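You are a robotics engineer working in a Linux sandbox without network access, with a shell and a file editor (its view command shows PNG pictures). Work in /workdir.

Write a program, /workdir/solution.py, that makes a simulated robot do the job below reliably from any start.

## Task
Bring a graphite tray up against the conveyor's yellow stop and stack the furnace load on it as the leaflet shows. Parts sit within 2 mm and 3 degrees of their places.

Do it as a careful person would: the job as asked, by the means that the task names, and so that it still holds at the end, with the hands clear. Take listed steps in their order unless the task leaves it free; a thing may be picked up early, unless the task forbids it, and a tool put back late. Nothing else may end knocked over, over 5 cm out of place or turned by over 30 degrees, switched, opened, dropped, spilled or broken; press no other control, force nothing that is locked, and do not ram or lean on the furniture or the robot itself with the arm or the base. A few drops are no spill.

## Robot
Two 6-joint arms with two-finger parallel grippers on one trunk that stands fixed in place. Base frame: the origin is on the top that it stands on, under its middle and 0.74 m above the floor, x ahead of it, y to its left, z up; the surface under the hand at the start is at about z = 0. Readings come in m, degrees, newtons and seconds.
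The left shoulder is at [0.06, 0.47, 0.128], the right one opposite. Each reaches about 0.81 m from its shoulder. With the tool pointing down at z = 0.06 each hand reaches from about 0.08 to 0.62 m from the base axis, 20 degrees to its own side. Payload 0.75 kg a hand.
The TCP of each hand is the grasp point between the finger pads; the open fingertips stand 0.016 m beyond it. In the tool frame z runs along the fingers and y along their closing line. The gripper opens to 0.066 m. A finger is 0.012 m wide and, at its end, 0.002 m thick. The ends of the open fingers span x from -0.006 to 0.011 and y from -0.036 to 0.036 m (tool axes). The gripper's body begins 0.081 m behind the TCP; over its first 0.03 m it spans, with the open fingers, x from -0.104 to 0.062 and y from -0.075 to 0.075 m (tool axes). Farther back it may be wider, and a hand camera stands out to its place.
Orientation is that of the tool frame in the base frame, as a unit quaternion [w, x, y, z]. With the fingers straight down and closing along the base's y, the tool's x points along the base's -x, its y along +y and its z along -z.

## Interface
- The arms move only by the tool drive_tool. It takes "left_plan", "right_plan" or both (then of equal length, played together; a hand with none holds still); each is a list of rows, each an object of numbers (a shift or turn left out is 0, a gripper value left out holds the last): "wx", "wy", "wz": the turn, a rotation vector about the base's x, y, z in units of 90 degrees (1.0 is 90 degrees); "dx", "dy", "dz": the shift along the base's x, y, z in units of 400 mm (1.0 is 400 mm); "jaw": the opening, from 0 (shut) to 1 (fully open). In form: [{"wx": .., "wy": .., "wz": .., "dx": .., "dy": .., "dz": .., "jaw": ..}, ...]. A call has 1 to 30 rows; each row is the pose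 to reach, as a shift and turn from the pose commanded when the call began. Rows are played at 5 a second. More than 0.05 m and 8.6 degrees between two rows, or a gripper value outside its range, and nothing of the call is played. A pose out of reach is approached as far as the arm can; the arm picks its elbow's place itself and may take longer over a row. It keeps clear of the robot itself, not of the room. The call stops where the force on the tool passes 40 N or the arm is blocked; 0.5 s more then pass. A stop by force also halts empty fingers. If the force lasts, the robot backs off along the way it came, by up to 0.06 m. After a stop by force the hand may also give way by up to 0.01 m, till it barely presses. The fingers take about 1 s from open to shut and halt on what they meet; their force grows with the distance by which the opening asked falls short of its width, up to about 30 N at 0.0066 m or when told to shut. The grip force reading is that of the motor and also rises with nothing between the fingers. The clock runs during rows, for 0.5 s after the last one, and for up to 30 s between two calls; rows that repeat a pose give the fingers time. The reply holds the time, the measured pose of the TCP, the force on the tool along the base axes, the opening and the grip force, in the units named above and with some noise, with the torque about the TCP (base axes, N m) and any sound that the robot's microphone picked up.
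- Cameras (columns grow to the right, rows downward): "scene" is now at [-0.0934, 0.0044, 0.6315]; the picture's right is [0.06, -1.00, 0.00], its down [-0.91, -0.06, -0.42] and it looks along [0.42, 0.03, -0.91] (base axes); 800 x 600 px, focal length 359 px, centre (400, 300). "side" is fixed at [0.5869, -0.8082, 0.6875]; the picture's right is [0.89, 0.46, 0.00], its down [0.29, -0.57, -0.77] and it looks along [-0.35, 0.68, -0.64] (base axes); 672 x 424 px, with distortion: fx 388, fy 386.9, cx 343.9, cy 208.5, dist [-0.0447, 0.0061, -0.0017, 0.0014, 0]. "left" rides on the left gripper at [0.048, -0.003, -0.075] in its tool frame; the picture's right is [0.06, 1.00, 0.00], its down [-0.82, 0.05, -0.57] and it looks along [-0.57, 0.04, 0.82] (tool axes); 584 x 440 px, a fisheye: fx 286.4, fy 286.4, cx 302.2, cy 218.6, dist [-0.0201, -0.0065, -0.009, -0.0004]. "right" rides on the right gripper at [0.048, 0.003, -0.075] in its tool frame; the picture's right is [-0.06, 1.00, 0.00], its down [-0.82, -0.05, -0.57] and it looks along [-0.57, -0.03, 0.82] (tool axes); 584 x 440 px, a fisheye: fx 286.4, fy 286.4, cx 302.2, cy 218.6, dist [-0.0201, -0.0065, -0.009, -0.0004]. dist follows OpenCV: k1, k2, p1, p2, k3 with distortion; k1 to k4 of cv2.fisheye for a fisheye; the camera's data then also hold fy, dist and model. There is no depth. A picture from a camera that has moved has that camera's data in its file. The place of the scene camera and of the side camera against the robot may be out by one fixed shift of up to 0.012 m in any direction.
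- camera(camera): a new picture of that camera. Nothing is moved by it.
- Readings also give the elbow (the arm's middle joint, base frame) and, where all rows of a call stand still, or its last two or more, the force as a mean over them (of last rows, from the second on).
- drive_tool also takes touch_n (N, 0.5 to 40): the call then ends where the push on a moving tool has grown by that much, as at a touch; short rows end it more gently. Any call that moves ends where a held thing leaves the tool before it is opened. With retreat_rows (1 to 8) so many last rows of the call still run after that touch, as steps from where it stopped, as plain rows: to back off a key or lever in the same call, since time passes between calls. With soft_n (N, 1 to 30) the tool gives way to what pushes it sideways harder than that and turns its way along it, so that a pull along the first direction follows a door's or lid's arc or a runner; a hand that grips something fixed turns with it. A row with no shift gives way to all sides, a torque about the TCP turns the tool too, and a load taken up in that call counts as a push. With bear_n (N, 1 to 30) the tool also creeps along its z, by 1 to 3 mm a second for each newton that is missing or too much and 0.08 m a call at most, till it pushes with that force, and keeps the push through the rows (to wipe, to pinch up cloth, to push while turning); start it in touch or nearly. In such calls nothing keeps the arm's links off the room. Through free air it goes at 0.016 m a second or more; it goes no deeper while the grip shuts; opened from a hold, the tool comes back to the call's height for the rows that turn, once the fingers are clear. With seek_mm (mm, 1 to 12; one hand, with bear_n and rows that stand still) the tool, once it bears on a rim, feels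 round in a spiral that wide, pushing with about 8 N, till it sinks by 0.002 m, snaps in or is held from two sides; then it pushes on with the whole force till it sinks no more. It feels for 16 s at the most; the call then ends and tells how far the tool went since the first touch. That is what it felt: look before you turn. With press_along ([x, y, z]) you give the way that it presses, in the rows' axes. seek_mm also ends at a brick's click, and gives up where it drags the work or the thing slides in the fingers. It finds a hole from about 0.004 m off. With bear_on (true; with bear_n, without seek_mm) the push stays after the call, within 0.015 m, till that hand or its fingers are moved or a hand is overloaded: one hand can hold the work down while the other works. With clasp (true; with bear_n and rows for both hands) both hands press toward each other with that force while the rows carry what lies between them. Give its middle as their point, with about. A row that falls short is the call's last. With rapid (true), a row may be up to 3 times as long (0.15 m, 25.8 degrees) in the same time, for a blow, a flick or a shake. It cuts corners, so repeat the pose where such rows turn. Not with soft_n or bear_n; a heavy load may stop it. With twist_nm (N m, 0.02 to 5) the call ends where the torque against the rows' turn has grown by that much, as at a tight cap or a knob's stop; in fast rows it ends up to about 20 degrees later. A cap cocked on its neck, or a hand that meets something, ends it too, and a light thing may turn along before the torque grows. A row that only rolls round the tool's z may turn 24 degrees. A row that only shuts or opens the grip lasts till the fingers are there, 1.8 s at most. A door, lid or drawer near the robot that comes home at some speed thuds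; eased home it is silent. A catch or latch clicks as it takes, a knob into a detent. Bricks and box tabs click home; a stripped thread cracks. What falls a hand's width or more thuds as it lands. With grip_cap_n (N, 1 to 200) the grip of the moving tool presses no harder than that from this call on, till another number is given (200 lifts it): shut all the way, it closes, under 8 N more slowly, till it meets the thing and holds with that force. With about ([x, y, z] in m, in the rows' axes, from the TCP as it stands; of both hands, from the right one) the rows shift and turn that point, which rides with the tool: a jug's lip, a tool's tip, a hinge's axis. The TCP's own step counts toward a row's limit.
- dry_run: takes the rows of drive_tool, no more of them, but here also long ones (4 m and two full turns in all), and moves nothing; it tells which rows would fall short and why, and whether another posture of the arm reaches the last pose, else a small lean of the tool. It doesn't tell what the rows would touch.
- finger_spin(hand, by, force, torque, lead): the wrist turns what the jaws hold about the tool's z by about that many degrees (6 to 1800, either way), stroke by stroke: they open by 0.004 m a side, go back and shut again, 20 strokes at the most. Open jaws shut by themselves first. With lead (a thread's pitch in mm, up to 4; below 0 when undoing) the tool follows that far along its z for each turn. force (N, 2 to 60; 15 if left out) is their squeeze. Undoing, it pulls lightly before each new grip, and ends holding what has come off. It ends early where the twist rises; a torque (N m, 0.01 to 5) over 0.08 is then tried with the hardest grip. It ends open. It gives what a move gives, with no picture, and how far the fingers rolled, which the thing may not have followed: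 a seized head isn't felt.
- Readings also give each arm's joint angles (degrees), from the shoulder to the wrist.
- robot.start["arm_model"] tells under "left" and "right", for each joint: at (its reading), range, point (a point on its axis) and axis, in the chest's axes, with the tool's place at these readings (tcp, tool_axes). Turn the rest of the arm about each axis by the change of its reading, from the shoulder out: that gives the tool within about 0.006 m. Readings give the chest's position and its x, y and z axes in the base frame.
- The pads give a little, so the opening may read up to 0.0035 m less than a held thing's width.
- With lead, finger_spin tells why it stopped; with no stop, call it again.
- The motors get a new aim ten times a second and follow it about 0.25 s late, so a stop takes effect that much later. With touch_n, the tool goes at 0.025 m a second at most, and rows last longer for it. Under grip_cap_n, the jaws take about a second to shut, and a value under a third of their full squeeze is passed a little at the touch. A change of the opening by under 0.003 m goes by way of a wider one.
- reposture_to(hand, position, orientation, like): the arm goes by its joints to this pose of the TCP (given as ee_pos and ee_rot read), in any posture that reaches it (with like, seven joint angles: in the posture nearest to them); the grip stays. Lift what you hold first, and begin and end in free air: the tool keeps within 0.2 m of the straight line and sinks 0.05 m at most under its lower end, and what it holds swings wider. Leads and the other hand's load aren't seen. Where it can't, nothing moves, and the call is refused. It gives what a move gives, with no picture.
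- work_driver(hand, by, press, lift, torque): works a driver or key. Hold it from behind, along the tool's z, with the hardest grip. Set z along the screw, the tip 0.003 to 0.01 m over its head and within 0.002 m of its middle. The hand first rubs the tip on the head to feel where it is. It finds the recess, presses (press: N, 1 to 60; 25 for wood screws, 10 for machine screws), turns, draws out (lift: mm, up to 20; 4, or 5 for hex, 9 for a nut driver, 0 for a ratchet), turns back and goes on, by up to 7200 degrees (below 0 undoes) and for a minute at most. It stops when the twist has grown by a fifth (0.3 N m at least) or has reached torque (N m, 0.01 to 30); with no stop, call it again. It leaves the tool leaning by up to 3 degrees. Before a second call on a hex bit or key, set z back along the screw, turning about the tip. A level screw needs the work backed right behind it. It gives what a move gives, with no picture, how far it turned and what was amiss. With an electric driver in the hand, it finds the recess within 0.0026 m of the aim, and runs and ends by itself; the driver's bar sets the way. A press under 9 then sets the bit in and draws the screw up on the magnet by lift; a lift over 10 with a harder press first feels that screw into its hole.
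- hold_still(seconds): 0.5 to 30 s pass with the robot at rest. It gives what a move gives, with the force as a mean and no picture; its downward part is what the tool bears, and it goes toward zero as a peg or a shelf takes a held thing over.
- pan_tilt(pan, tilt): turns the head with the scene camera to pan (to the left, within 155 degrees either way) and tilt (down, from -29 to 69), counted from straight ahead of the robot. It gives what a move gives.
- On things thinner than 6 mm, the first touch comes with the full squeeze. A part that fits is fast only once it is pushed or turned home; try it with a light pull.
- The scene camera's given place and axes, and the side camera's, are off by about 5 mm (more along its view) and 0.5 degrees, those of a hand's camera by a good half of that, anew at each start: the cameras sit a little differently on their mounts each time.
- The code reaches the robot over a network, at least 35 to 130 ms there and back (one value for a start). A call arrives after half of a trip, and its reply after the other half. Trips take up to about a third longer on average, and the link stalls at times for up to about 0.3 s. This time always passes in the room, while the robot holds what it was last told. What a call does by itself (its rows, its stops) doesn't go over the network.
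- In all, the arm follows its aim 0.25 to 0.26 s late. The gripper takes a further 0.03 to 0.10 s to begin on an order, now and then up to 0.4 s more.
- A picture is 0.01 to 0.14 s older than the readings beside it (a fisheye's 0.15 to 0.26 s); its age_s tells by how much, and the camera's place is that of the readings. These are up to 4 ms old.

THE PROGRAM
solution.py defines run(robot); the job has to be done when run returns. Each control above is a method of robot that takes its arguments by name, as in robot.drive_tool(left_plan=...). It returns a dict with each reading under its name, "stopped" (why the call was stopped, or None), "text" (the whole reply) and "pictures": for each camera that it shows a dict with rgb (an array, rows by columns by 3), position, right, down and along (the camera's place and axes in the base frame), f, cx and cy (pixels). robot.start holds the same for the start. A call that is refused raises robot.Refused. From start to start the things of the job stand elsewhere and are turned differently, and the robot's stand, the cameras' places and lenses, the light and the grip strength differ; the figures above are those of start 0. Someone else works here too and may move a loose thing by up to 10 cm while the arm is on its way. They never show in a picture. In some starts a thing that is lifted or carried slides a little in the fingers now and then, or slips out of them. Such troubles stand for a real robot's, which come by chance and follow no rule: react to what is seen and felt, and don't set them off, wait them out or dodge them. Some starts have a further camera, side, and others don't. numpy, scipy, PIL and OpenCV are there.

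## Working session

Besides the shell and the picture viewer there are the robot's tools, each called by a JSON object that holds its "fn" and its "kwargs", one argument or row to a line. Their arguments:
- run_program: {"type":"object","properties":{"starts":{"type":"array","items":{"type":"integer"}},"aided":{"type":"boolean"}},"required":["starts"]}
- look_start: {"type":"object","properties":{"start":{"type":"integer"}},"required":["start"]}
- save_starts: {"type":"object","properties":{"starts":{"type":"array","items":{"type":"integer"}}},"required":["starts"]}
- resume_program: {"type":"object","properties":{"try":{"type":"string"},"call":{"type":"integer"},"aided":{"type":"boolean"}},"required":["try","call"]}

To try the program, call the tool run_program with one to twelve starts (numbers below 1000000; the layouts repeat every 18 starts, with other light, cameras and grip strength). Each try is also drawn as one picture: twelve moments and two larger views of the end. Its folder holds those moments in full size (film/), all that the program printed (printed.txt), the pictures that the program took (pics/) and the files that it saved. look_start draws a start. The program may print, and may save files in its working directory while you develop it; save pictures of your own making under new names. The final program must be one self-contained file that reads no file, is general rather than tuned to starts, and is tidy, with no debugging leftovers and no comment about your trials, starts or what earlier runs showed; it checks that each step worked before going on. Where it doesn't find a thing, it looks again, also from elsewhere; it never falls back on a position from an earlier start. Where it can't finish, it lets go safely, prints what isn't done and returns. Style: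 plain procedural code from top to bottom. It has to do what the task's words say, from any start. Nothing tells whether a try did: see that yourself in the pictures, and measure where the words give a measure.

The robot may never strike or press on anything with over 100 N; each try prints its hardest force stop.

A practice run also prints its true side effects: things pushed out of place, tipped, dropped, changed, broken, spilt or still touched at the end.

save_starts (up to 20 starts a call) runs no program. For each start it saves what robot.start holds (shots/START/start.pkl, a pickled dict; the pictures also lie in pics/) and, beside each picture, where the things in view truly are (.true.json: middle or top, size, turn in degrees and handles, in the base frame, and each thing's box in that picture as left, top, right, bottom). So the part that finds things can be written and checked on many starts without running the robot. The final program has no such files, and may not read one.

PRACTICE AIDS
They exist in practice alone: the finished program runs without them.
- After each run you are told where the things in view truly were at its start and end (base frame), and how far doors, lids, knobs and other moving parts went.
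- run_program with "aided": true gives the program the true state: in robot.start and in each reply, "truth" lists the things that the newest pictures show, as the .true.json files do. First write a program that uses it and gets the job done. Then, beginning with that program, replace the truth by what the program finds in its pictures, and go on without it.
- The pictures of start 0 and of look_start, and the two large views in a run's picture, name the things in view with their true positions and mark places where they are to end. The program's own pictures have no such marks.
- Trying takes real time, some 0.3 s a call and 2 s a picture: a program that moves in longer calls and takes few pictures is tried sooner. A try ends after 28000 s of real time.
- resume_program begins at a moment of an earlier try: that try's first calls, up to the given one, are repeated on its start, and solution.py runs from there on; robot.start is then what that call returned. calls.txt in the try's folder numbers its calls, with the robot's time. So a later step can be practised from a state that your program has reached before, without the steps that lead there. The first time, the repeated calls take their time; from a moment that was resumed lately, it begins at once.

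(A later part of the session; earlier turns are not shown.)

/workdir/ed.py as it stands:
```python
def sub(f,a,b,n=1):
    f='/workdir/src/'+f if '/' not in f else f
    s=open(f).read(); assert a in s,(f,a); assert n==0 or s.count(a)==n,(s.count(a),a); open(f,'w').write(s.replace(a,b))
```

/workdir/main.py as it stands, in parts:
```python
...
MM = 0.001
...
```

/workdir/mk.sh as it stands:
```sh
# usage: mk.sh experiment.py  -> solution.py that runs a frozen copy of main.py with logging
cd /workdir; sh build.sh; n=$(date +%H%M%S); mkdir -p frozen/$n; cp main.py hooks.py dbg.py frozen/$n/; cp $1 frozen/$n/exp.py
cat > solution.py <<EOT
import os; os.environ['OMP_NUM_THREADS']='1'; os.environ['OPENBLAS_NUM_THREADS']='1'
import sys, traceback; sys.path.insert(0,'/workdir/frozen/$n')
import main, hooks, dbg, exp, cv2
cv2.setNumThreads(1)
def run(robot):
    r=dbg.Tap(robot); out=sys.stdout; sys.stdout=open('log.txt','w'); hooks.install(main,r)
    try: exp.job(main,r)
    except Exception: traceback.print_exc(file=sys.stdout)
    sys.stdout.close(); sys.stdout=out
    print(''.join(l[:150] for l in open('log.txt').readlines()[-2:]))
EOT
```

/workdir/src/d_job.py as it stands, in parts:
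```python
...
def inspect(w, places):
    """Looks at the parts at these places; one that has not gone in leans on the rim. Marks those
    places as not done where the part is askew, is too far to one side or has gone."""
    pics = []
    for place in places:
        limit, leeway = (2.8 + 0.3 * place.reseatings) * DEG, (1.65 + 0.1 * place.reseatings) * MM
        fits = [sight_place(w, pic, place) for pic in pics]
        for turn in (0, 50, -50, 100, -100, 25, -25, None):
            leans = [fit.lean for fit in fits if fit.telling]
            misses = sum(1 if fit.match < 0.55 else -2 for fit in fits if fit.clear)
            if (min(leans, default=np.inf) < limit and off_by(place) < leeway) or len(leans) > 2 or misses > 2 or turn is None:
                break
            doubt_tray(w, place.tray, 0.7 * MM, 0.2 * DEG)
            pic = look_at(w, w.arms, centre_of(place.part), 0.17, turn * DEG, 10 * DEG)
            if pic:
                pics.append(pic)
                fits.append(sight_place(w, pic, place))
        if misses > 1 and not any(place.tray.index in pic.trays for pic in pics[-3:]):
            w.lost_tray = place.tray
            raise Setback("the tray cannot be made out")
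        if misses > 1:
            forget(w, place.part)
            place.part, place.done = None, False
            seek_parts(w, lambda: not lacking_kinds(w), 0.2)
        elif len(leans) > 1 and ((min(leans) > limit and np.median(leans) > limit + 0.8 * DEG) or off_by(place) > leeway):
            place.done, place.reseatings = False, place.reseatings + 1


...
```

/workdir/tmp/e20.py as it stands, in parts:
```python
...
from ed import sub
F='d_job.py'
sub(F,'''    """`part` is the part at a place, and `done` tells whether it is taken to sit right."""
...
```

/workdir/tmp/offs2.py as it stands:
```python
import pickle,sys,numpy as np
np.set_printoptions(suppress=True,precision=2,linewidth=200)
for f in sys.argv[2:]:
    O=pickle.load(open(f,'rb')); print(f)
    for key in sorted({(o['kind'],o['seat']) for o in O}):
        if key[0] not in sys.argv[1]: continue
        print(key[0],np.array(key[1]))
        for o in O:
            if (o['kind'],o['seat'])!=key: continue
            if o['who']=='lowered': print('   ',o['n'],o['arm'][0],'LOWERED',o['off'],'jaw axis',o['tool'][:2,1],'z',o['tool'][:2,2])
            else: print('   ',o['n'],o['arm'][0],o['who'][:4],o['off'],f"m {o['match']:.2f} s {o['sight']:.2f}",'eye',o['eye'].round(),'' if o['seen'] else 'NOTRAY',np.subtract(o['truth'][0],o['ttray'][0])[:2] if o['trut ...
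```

```bash
cd /workdir; python tmp/offs.py runs/034_start106; python tmp/offs2.py bush tmp/offs_034_start106.pkl | grep -v " insp " | cut -c1-130; awk '/^\[577 /{f=1} /^\[625 /{f=0} f' runs/034_start106/log.txt | grep -v "photo\|OFF\|sight" | cut -c1-170 | head -60
```

```text
tmp/offs_034_start106.pkl
bush [-48. -58.]
    550 r LOWERED [0.7  0.52 1.32] jaw axis [-0.92  0.39] z [-0.04 -0.09]
    558 r LOWERED [-0.07 -0.44  0.88] jaw axis [-0.92  0.39] z [-0.06 -0.1 ]
    563 r seat [-0.06 -0.31] m 0.86 s 0.94 eye [ -9. -24. 151.]  [-48 -58] [  0.48 123.29]
    765 r LOWERED [0.39 0.21 0.5 ] jaw axis [-0.92  0.39] z [-0.01 -0.03]
    770 r seat [ 0.59 -0.33] m 0.87 s 1.00 eye [-14. -31. 146.]  [-48 -58] [  0.35 123.31]
bush [-48.   0.]
    498 r LOWERED [ 0.58 -0.49  0.04] jaw axis [-0.92  0.4 ] z [-0.02 -0.01]
    503 r seat [ 0.64 -0.59] m 0.82 s 1.00 eye [-11. -35. 141.]  [-47  -1] [  0.52 125.  ]
    743 r LOWERED [-0.22  0.2  -0.44] jaw axis [-0.93  0.38] z [-0.   -0.01]
    748 r seat [-0.73  0.03] m 0.82 s 1.00 eye [-15. -34. 143.]  [-49   0] [  0.17 123.82]
    900 r LOWERED [-0.29  0.46 -0.55] jaw axis [-0.92  0.38] z [-0.   -0.01]
    905 r seat [-0.63  0.09] m 0.80 s 1.00 eye [-16. -36. 142.]  [-48   0] [  0.19 124.02]
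bush [-48.  58.]
    442 r LOWERED [ 0.07 -0.31  0.33] jaw axis [-0.96  0.27] z [0.04 0.15]
    454 r LOWERED [ 0.58 -0.38  0.39] jaw axis [-0.96  0.26] z [0.03 0.18]
    459 r seat [ 0.27 -0.02] m 0.75 s 1.00 eye [-14. -63. 133.]  [-47  58] [  0.68 124.18]
    597 l LOWERED [0.19 0.17 0.1 ] jaw axis [0.92 0.39] z [-0.02 -0.04]
    606 l LOWERED [-0.32  0.61 -0.65] jaw axis [0.92 0.4 ] z [-0.01 -0.02]
    611 l seat [-0.36  0.59] m 0.81 s 1.00 eye [-18.  42. 149.]  [-48  60] [  0.76 123.45]
    643 l LOWERED [ 0.25  0.2  -0.82] jaw axis [0.92 0.38] z [-0.03 -0.02]
    651 l LOWERED [ 0.13  0.29 -1.71] jaw axis [0.92 0.39] z [-0.01 -0.02]
    656 l seat [-0.41  0.04] m 0.80 s 1.00 eye [-17.  42. 150.]  [-48  59] [  0.61 123.5 ]
    720 l LOWERED [-0.29  0.2  -0.73] jaw axis [0.92 0.39] z [-0.01 -0.  ]
    725 l seat [-0.89  0.88] m 0.78 s 1.00 eye [-20.  41. 149.]  [-48  60] [  0.36 122.86]
    801 l LOWERED [ 0.45 -0.09 -0.37] jaw axis [0.92 0.38] z [-0.03  0.04]
    806 l seat [-0.05 -0.56] m 0.84 s 1.00 eye [-14.  32. 155.]  [-47  58] [  1.05 123.68]
bush [ 48. -58.]
    517 r LOWERED [-0.34 -0.    0.4 ] jaw axis [-0.85  0.52] z [-0.01 -0.  ]
    522 r seat [0.05 0.14] m 0.85 s 1.00 eye [-20. -31. 145.]  [ 48 -58] [ -0.1  123.03]
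bush [48.  0.]
    477 r LOWERED [ 0.22 -0.31 -0.35] jaw axis [-0.86  0.5 ] z [0.07 0.14]
    482 r seat [ 0.33 -0.64] m 0.78 s 1.00 eye [-27. -53. 134.]  [48 -1] [ -0.05 125.05]
bush [48. 58.]
    419 l LOWERED [0.61 0.58 0.29] jaw axis [0.87 0.49] z [ 0.06 -0.13]
    424 l seat [-0.42  0.51] m 0.77 s 1.00 eye [-31.  52. 144.]  [48 59] [ -0.33 123.59]
    695 l LOWERED [ 0.61  1.13 -0.89] jaw axis [0.87 0.5 ] z [ 0.02 -0.06]
    700 l seat [-0.18  0.63] m 0.77 s 1.00 eye [-26.  45. 143.]  [48 59] [  0.05 123.45]
    835 l LOWERED [ 0.32  1.   -0.98] jaw axis [0.87 0.5 ] z [ 0.01 -0.09]
    840 l seat [-0.45  0.99] m 0.78 s 1.00 eye [-26.  49. 148.]  [48 58] [  0.24 123.08]
    876 l LOWERED [ 0.5   0.78 -1.15] jaw axis [0.79 0.61] z [ 0.02 -0.06]
    881 l seat [0.12 0.25] m 0.83 s 1.00 eye [-30.  40. 148.]  [49 57] [  0.36 123.25]
[577 1042s] INSPECTED [True, False, True, True, True, True]
[577 1042s] PICK left bush(258,40,100 lean 0 to -101) ([253, 38, 99], 0, -130.0)
[578 1047s] travel right [ 340.  -469.9  220. ] q [ -1. -94.  96.   1.  89.   2.] miss [ 0.45 -0.7   0.44  0.05 -0.4   0.32]
[579 1052s] travel left [258.75  38.05 165.27] q [-65. -54.  55.  -1.  91.   7.] miss [-0.01 -0.42  0.8  -0.26 -0.31  0.21]
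[580 1052s] parts 16 
[582 1056s] settle 1 miss [ 0.64  0.12 -1.7 ] bias [ 0.01 -0.81 -0.99 -0.04  0.2   0.08]
[583 1056s]   last look 1.00 0.81 [-0.23 -0.83 -0.92]
[584 1059s]   descent goal q [-64.6 -52.9  63.   -1.1  82.7   7.1] miss [ 0.08  0.08 -0.78 -0.06  0.34 -0.11] [ 1.36 -1.77  3.36] bias [ 0.01 -0.81 -0.99 -0.04  0.2   0.0
[585 1060s] descend miss [ 1.   -0.19 -3.09] [0.43 0.18 0.03] tilt 0
[586 1061s] CLOSED bush 18.9 grip [ 2.52  0.   23.37] [ 0. -0. -1.]
[588 1064s] inhand True [ 2.16  0.36 24.2 ] [ 0.54 -1.18] grasp [ 2.52  0.   23.37]
[589 1066s] travel left [259.09  37.57 147.79] q [-64. -53.  57.  -2.  89.   0.] miss [ 0.08  0.17 -0.7  -0.06  0.47  0.4 ]
[590 1066s] inhand True [ 2.14  0.48 24.98] [-1.99 -2.05] grasp [ 2.52  0.   23.37]
[596 1083s] settle 6 miss [ 0.12 -0.53 -0.13] bias [-0.04 -0.91 -0.55 -0.05  0.15 -0.1 ]
[597 1084s] LOWERED bush [0.19 0.17 0.1 ] lean [ 0.14 -0.39] tool 3 F [-1.4, 3.3, 6.8]
[598 1084s] inhand True [ 3.78  0.66 27.57] [-15.35  -1.45] grasp [ 3.78  0.66 26.67]
[600 1089s] travel left [256.96  43.04 151.15] q [-64. -65.  77.  -3.  66.   1.] miss [-0.27  0.4  -0.26 -0.18  0.45  0.07]
[601 1089s] inhand True [ 2.15  0.31 24.97] [-1.83 -0.81] grasp [ 2.15  0.31 24.07]
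[605 1100s] settle 4 miss [-0.18  0.21  0.82] bias [ 0.03 -0.78 -0.63 -0.14  0.23 -0.05]
[606 1102s] LOWERED bush [-0.32  0.61 -0.65] lean [ 0.41 -0.66] tool 1 F [-1.3, 1.2, 7.1]
[607 1102s] inhand True [ 1.61  0.24 24.55] [ 1.54 -0.66] grasp [ 2.15  0.31 24.07]
[612 1112s] travel left [340.  470.1 220. ] q [ -1. -94.  95.  -1.  91.  -4.] miss [-0.36 -0.58 -0.09  0.09  0.12 -0.66]
[613 1117s] travel right [ 305.1  -206.95  155.  ] q [ 28. -90. 115.  48.  54.  95.] miss [ 0.03 -0.12  0.21  0.35 -0.16 -0.9 ]
[614 1117s] SIGHT [0.31 0.86 1.44] [ 0.36 -0.16 -0.6 ] tool [338.9  468.68 223.35] F [5.6, 0.3, 2.0] ([300, -20, 98], 0, -91.0)
[614 1117s] GAUGE True [ 0.31  0.88 -0.25  0.82] lower [0.57 0.05]
[614 1117s] INSPECT
[616 1125s] travel right [329.26  -3.99 173.6 ] q [ 60. -53.  53.  -0.  75.   3.] miss [ 0.15  0.03 -0.09 -0.15  0.44  0.3 ]
[618 1127s] travel right [242.5    3.67 179.1 ] q [ 69. -54.  53.  -1.  84.   3.] miss [0.21 0.46 0.03 0.25 0.08 0.05]
[620 1130s] travel right [273.93   3.08 179.09] q [ 64. -48.  44.   5.  90. -47.] miss [-0.05  0.1  -0.08 -0.    0.2   0.09]
[622 1134s] travel right [241.41 -54.19 178.7 ] q [ 67. -65.  70.  -1.  78.   3.] miss [ 0.19  0.32 -0.06  0.1  -0.05 -0.24]
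[624 1136s] travel right [ 239.47 -112.02  178.38] q [ 64. -75.  84.  -0.  75.   3.] miss [-0.09  0.07  0.09 -0.05  0.1   0.09]
```

```bash
cd /workdir; grep -n "def tray_edges" -A32 src/a_base.py; sed -n '137,163p' src/c_see.py; grep -n "def circle\|def ring_edges\|def line\|def edge\|def middles" -A8 src/a_base.py | head -60; cat > tmp/rows.py <<'EOF'
import glob,re,sys,numpy as np
np.set_printoptions(suppress=True,precision=2,linewidth=200)
num=lambda s:np.array([float(x) for x in re.findall(r'-?\d+\.?\d*',s)])
R={}
for f in sorted(sum((glob.glob(f'runs/{n}_*/log.txt') for n in sys.argv[1:]),[])):
    last={}
    for l in open(f):
        if '  OFF' in l and 'None [' not in l:
            b=re.findall(r'\[([^\[\]]*)\]',l); last[l.split()[3],tuple(num(b[1]))]=num(b[2])
    for k,v in last.items(): R.setdefault(k,[]).append(v)
for k,v in sorted(R.items()): v=np.array(v); print(k[0],np.array(k[1]),len(v),v.mean(0),v.std(0),v.min(0),v.max(0))
EOF
python tmp/rows.py 034
```

```text
238:def tray_edges(eye, aloft=False):
239-    """A wall too thin to be resolved shows as one dark line, a thicker one as two edges. The long
240-    sides count only when the tray is aloft, for on the belt they run too near the rails."""
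241-    thin, edges = 0.6 * DEG, []
242-    for (x, y), radius in [(xy, POCKET_RADIUS) for xy in POCKETS] + [(xy, SEAT_RADIUS) for xy in SEATS]:
243-        middle = circle((x, y, -RECESS / 2), radius, dark=True)
244-        wall = -wall_angle(middle, eye, RECESS) / thin
245-        edges += [weighted(middle, (wall > 0.1) & (wall < 1)),
246-                  weighted(circle((x, y, 0), radius), (wall >= 1) + 0.3 * (wall < -0.1)),
247-                  weighted(circle((x, y, -RECESS), radius), wall >= 1)]
248-    for x, y in SEATS:
249-        if norm(eye[:2] - (x, y)) < eye[2]:
250-            top = circle((x, y, -RECESS), HOLE_RADIUS, 24)
251-            edges += [weighted(top, facing(top, eye) > 0.15),
252-                      weighted(circle((x, y, -TRAY_THICK), HOLE_RADIUS, 24), facing(top, eye) < -0.2)]
253-    top, foot = (rectangle(-TRAY_X, TRAY_X, -TRAY_Y, TRAY_Y, z, (54, 70)) for z in (0, -TRAY_THICK))
254-    wall, counts = wall_angle(top, eye, TRAY_THICK) / thin, aloft | (np.abs(middles(top)[:, 0]) < 0.08)
255-    edges += [weighted(top, counts & ((wall < 0) | (wall > 1))), weighted(foot, counts & (wall > 1))]
256-    top, foot = (rectangle(-HANDLE_X, HANDLE_X, -HANDLE_Y, HANDLE_Y, z, (4, 20)) for z in (HANDLE_TOP, 0))
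257-    seen = facing(top, eye)
258-    return np.vstack(edges + [weighted(top, (seen > 0.1) + 0.3 * (seen < 0)), weighted(foot, seen > 0.1)])
259-
260-
261-def tray_solids():
262-    return [box(-TRAY_X, TRAY_X, -TRAY_Y, TRAY_Y, -TRAY_THICK, -RECESS),
263-            box(-HANDLE_X, HANDLE_X, -HANDLE_Y, HANDLE_Y, 0, HANDLE_TOP)]
264-
265-
266-def part_edges(kind, eye):
267-    """The rims and the outline of a part's walls, as far as the part itself does not hide them."""
268-    shape = SHAPES[kind]
269-    edges = [circle((0, 0, z), radius, int(radius / 0.35 / MM)) for radius, z in [*shape.rims, *shape.bore]]
270-    if kind == "post":
def in_sight(pic, camera, pose, edges, solids, farthest=0.42):
    """Those edges of a body that the camera can see past the fingers and the solids."""
    points = carry(pose, middles(edges))
    local = carry(inv(camera), points)
    keep = (edges[:, 7] > 0) & (norm(local, axis=1) < farthest) & (look_up(pic.classes, project(pic, local), UNSEEN) != UNSEEN)
    keep[keep] = ~hidden(camera[:3, 3], points[keep], solids, -0.3 * MM)
    return edges[keep]


def tray_in_sight(w, pic, camera, tray, pose, solids):
    """The edges of a tray at this pose that the camera sees past the solids and out of the stop's
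    shadow. Parts on it stand for their pockets, but count for less, as they have play in them."""
    eye, parts = carry(inv(pose), camera[:3, 3]), load_of(w, tray)
    edges, screens = tray_edges(eye, pose[2, 3] > RAIL_TOP + 8 * MM), tray_solids()
    if along_belt(w, pose) < TRAY_Y + 3 * MM and pose[2, 3] < STOP_TOP:
        edges = edges[middles(edges)[:, 1] > MM - TRAY_Y]
    for part in parts:
        edges = edges[norm(middles(edges)[:, :2] - part.place.seat[:2, 3], axis=1) > POCKET_RADIUS + MM]
        screens += placed(part.place.seat, part_solids(part.kind))
    bodies = [edges[~hidden(eye, middles(edges), screens, -0.3 * MM)]]
    for part in parts:
        at = part.place.seat[:3, 3]
        edges = part_edges(part.kind, eye - at) + np.r_[at, at, 0, 0]
        bodies.append(weighted(edges[(edges[:, 2] > 0) & ~hidden(eye, middles(edges), screens, -1.4 * MM)], 0.25))
    return in_sight(pic, camera, pose, np.vstack(bodies), solids, 0.33)


185:def line(a, b, count):
186-    """An edge is a list of short pieces: start, end, whether it is a dark line, and its weight."""
187-    points = np.linspace(a, b, count + 1)
188-    return np.c_[points[:-1], points[1:], np.zeros(count), np.ones(count)]
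189-
190-
191:def circle(centre, radius, count=40, dark=False):
192-    points = hoop(radius / np.cos(np.pi / count), 0, count) + centre
193-    return np.c_[points, np.roll(points, -1, 0), np.full(count, dark), np.ones(count)]
194-
195-
196-def rectangle(x0, x1, y0, y1, z, counts):
197-    corners = [(x0, y0, z), (x1, y0, z), (x1, y1, z), (x0, y1, z)]
198-    return np.vstack([line(corners[i], corners[(i + 1) % 4], counts[i % 2]) for i in range(4)])
199-
--
201:def middles(edges):
202-    return (edges[:, :3] + edges[:, 3:6]) / 2
203-
204-
205-def weighted(edges, weight):
206-    return np.c_[edges[:, :7], edges[:, 7] * weight]
207-
208-
209-def facing(edges, eye):
bush [-48. -58.] 12 [-0.11 -0.12] [0.46 0.36] [-0.68 -0.96] [0.59 0.54]
bush [-48.   0.] 12 [-0.39 -0.26] [0.47 0.32] [-0.91 -0.8 ] [0.55 0.29]
bush [-48.  58.] 12 [0.08 0.04] [0.33 0.44] [-0.73 -0.64] [0.52 0.82]
bush [ 48. -58.] 12 [0.41 0.3 ] [0.43 0.48] [-0.1  -0.55] [1.06 1.24]
bush [48.  0.] 12 [0.21 0.1 ] [0.42 0.42] [-0.48 -0.72] [1.05 0.77]
bush [48. 58.] 12 [-0.22  0.36] [0.54 0.55] [-1.12 -0.61] [0.7  1.03]
post [ -66. -104.] 12 [-0.01  0.24] [0.29 0.23] [-0.43 -0.13] [0.6  0.58]
post [-66. 104.] 12 [0.12 0.49] [0.27 0.37] [-0.29 -0.14] [0.58 1.09]
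post [  66. -104.] 12 [-0.02 -0.  ] [0.25 0.23] [-0.42 -0.36] [0.35 0.44]
post [ 66. 104.] 12 [-0.02  0.66] [0.36 0.44] [-0.89 -0.31] [0.38 1.55]
ring [-48. -58.] 12 [-0.03 -0.15] [0.22 0.36] [-0.44 -0.97] [0.22 0.44]
ring [-48.   0.] 12 [ 0.04 -0.26] [0.38 0.46] [-0.65 -0.95] [0.81 0.77]
ring [-48.  58.] 12 [ 0.13 -0.01] [0.22 0.39] [-0.2 -0.5] [0.45 0.81]
ring [ 48. -58.] 12 [-0.11 -0.31] [0.39 0.49] [-0.53 -0.98] [0.92 0.92]
ring [48.  0.] 12 [0.03 0.05] [0.39 0.4 ] [-0.57 -0.44] [0.55 1.01]
ring [48. 58.] 12 [0.12 0.33] [0.51 0.5 ] [-0.91 -0.83] [0.9 1. ]
```

```bash
cd /workdir; cat > tmp/verify.py <<'EOF'
import glob,re,sys,numpy as np
np.set_printoptions(suppress=True,precision=2,linewidth=200)
num=lambda s:np.array([float(x) for x in re.findall(r'-?\d+\.?\d*',s)])
A=[]
for f in sorted(sum((glob.glob(f'runs/{n}_*/log.txt') for n in sys.argv[1:]),[])):
    last={}
    for l in open(f):
        if '  OFF bush' in l and 'None' not in l:
            b=re.findall(r'\[([^\[\]]*)\]',l); seat=num(b[1]); t=num(b[4])[:2]-seat-(300,29.4); t[1]-=50*round(t[1]/50)
            last[tuple(seat)]=np.r_[seat,num(b[2]),num(b[3]),t]
    v=np.array(list(last.values())); A+=list(v); r=v[:,2:4]+v[:,4:6]-v[:,8:10]
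    print(f[5:-8],len(v),'resid',r.mean(0),r.std(0),'max meas C',np.linalg.norm(v[:,2:4]+v[:,4:6],axis=1).max().round(2),'B',np.linalg.norm(v[:,2:4]+v[:,6:8],axis=1).max().round(2),'true C',np.linalg.norm(v[:,8:10],axis=1).max().round(2))
A=np.array(A); r=A[:,2:4]+A[:,4:6]-A[:,8:10]
print('all',r.mean(0),np.sqrt(r.var(0)-1/12),'true sd',A[:,8:10].mean(0),np.sqrt(A[:,8:10].var(0)-1/12))
for s in sorted({tuple(a[:2]) for a in A}):
    m=(A[:,:2]==s).all(1); print(np.array(s),r[m].mean(0),r[m].std(0),'true',A[m,8:10].mean(0))
m=A[:,2:4]+A[:,4:6]
for k in (0,1): print('slope',np.linalg.lstsq(np.c_[A[:,2+k],A[:,4+k],np.ones(len(A))],A[:,8+k],rcond=None)[0])
EOF
python tmp/verify.py 034
```

```text
034_start100 6 resid [0.3 0.2] [0.3  0.43] max meas C 1.39 B 1.12 true C 2.04
034_start101 6 resid [ 0.05 -0.24] [0.27 0.18] max meas C 1.6 B 1.1 true C 2.09
034_start102 6 resid [0.06 0.44] [0.27 0.49] max meas C 1.26 B 1.13 true C 1.72
034_start103 6 resid [ 0.15 -0.05] [0.23 0.3 ] max meas C 1.02 B 1.26 true C 1.6
034_start104 6 resid [0.04 0.56] [0.29 0.31] max meas C 1.37 B 1.56 true C 1.08
034_start105 6 resid [0.78 0.86] [0.34 0.23] max meas C 1.36 B 1.15 true C 2.44
034_start106 6 resid [-0.28  0.62] [0.39 0.15] max meas C 1.38 B 1.62 true C 1.17
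034_start107 6 resid [0.3  0.55] [0.24 0.19] max meas C 1.53 B 1.45 true C 1.4
034_start108 6 resid [-0.01  0.39] [0.23 0.11] max meas C 1.32 B 1.29 true C 1.72
034_start109 6 resid [ 0.36 -0.16] [0.31 0.21] max meas C 1.59 B 1.21 true C 1.72
034_start110 6 resid [-0.39  0.64] [0.3  0.37] max meas C 1.64 B 1.59 true C 1.6
034_start111 6 resid [ 0.11 -0.08] [0.28 0.46] max meas C 1.56 B 1.1 true C 2.04
all [0.12 0.31] [0.29 0.37] true sd [-0.39 -0.19] [0.74 0.69]
[-48. -58.] [0.13 0.47] [0.36 0.42] true [-0.67 -0.4 ]
[-48.   0.] [-0.07  0.32] [0.38 0.33] true [-0.58 -0.4 ]
[-48.  58.] [0.23 0.13] [0.44 0.51] true [-0.25  0.1 ]
[ 48. -58.] [0.23 0.37] [0.31 0.43] true [-0.25 -0.15]
[48.  0.] [0.11 0.42] [0.32 0.46] true [-0.17 -0.4 ]
[48. 58.] [0.1  0.17] [0.54 0.54] true [-0.42  0.1 ]
slope [ 1.    1.18 -0.07]
slope [ 1.21  0.67 -0.31]
```

```bash
cd /workdir; for r in 027 028 032 034; do for k in ring post bush; do a=$(cat runs/${r}_*/log.txt | grep -c "LOWERED $k"); b=$(cat runs/${r}_*/log.txt | grep -c "CLOSED $k"); echo -n "$r $k lowered $a picked $b; "; done; echo; done; python - <<'EOF'
import sys; sys.path.insert(0,'/workdir/tmp')
import io,contextlib
with contextlib.redirect_stdout(io.StringIO()): import t033 as T
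import numpy as np
A=np.vstack([T.off(B,(300,29.4+50*round((lo[1]-29)/50)),T.P)[0] for lo,up,R,B,Q in T.D.values()]); print('033 world',A.mean(0).round(2).tolist(),np.sqrt(A.var(0)-1/12).round(2).tolist(), (np.linalg.norm(A,axis=1)>2.1).sum())
A=np.vstack([T.off(B,(lo[0],29.4+50*round((lo[1]-29)/50)),T.P)[0] for lo,up,R,B,Q in T.D.values()]); print('033 lower x',A.mean(0).round(2).tolist(),A.std(0).round(2).tolist())
EOF
grep -B12 -A22 "OFF post.*REDO" runs/034_start101/log.txt | grep -v "photo\|travel" | cut -c1-150 | head -30; grep "sight post \[ -66. -104" runs/034_start101/log.txt | cut -c1-150
```

```text
027 ring lowered 77 picked 78; 027 post lowered 61 picked 57; 027 bush lowered 83 picked 84; 
028 ring lowered 50 picked 55; 028 post lowered 40 picked 40; 028 bush lowered 56 picked 58; 
032 ring lowered 20 picked 20; 032 post lowered 16 picked 16; 032 bush lowered 19 picked 18; 
034 ring lowered 72 picked 74; 034 post lowered 72 picked 62; 034 bush lowered 97 picked 90; 
033 world [-0.58, -0.09] [0.86, 1.16] 10
033 lower x [-0.42, -0.09] [0.91, 1.2]
[400 776s]   sight post [ -66. -104.] pic 400 sight 1.00 match 0.83 lean 0.6 T None
[400 776s] INSPECTED [True, True, True, True, True, True, True, True, True, False]
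[400 776s]   OFF ring [48. 58.] done 0 0.71 3 [-0.43  0.57] [0. 0.] ([347, 88, 57], 0, 55.0)
[400 776s]   OFF ring [-48.  58.] done 0 0.58 3 [ 0.18 -0.55] [0. 0.] ([252, 87, 57], 0, 51.0)
[400 776s]   OFF ring [48.  0.] done 0 0.63 5 [-0.47 -0.42] [0. 0.] ([347, 29, 57], 0, -99.0)
[400 776s]   OFF ring [-48.   0.] done 0 0.26 3 [0.08 0.25] [0. 0.] ([252, 29, 57], 0, -128.0)
[400 776s]   OFF ring [ 48. -58.] done 0 0.73 6 [-0.41 -0.61] [0. 0.] ([347, -29, 57], 0, 116.0)
[400 776s]   OFF ring [-48. -58.] done 0 0.61 3 [-0.27 -0.55] [0. 0.] ([251, -30, 57], 0, -42.0)
[400 776s]   OFF post [ 66. 104.] done 0 1.03 2 [0.14 1.02] [0. 0.] None
[400 776s]   OFF post [-66. 104.] done 0 0.73 2 [0.39 0.62] [0. 0.] ([234, 133, 70], 0, 45.0)
[400 776s]   OFF post [  66. -104.] done 0 0.37 5 [ 0.35 -0.13] [0. 0.] ([365, -75, 70], 0, 25.0)
[400 776s]   OFF post [ -66. -104.] REDO 1 2.05 4 [0.8  1.89] [0. 0.] None
[400 776s] PICK right post(238,-75,70 lean 0 to 1) None
[402 778s] parts 16 bbbbbb
[405 786s] settle 2 miss [0.81 0.51 1.29] bias [ 0.06 -0.99 -0.18  0.13 -0.04 -0.08]
[406 786s]   last look 0.86 0.86 [ 0.51  2.67 -0.81]
[407 788s]   descent goal q [ 65.  -60.4  80.5   1.6  70.9  -9.2] miss [-0.03  0.04 -0.26 -0.11  0.33  0.08] [ 0.59 -0.06  0.97] bias [ 0.06 -0.99 -0.
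[408 789s] descend miss [ 0.78 -0.15  0.37] [-0.14 -0.05 -0.06] tilt 0
[409 790s] CLOSED post 18.8 grip [ 2.04  0.   35.26] [ 0. -0. -1.]
[411 793s] inhand True [-2.95  0.52 43.66] [-3.45 -0.64] grasp [-2.95  0.52 43.16]
[413 795s] inhand True [-0.88  0.39 36.11] [-0.99 -0.97] grasp [-0.88  0.39 35.61]
[415 801s] settle 2 miss [-0.17 -0.25 -0.8 ] bias [-0.08 -0.92 -0.47  0.18  0.02 -0.08]
[416 803s] LOWERED post [-0.46 -0.21 -0.25] lean [0.34 0.31] tool 1 F [-3.1, -4.9, 1.9]
[417 803s] inhand True [-1.19  0.28 36.18] [-1. -1.] grasp [-0.88  0.39 35.61]
[421 808s]   sight post [ -66. -104.] pic 421 sight 1.00 match 0.90 lean 0.3  None
[421 808s] INSPECT
[384 754s]   sight post [ -66. -104.] pic 384 sight 0.89 match 0.83 lean 1.1  None
[396 770s]   sight post [ -66. -104.] pic 396 sight 1.00 match 0.82 lean 0.7 T None
[398 772s]   sight post [ -66. -104.] pic 398 sight 1.00 match 0.92 lean 0.4 T None
[400 776s]   sight post [ -66. -104.] pic 400 sight 1.00 match 0.83 lean 0.6 T None
[421 808s]   sight post [ -66. -104.] pic 421 sight 1.00 match 0.90 lean 0.3  None
[433 824s]   sight post [ -66. -104.] pic 433 sight 1.00 match 0.83 lean 0.4 T None
```

```bash
cd /workdir; python - <<'EOF'
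from ed import sub
sub('d_job.py','(1.65 + 0.1 * place.reseatings) * MM','(1.65 + 0.2 * place.reseatings) * MM')
EOF
sh mk.sh expfull.py
```

```text
(no output)
```

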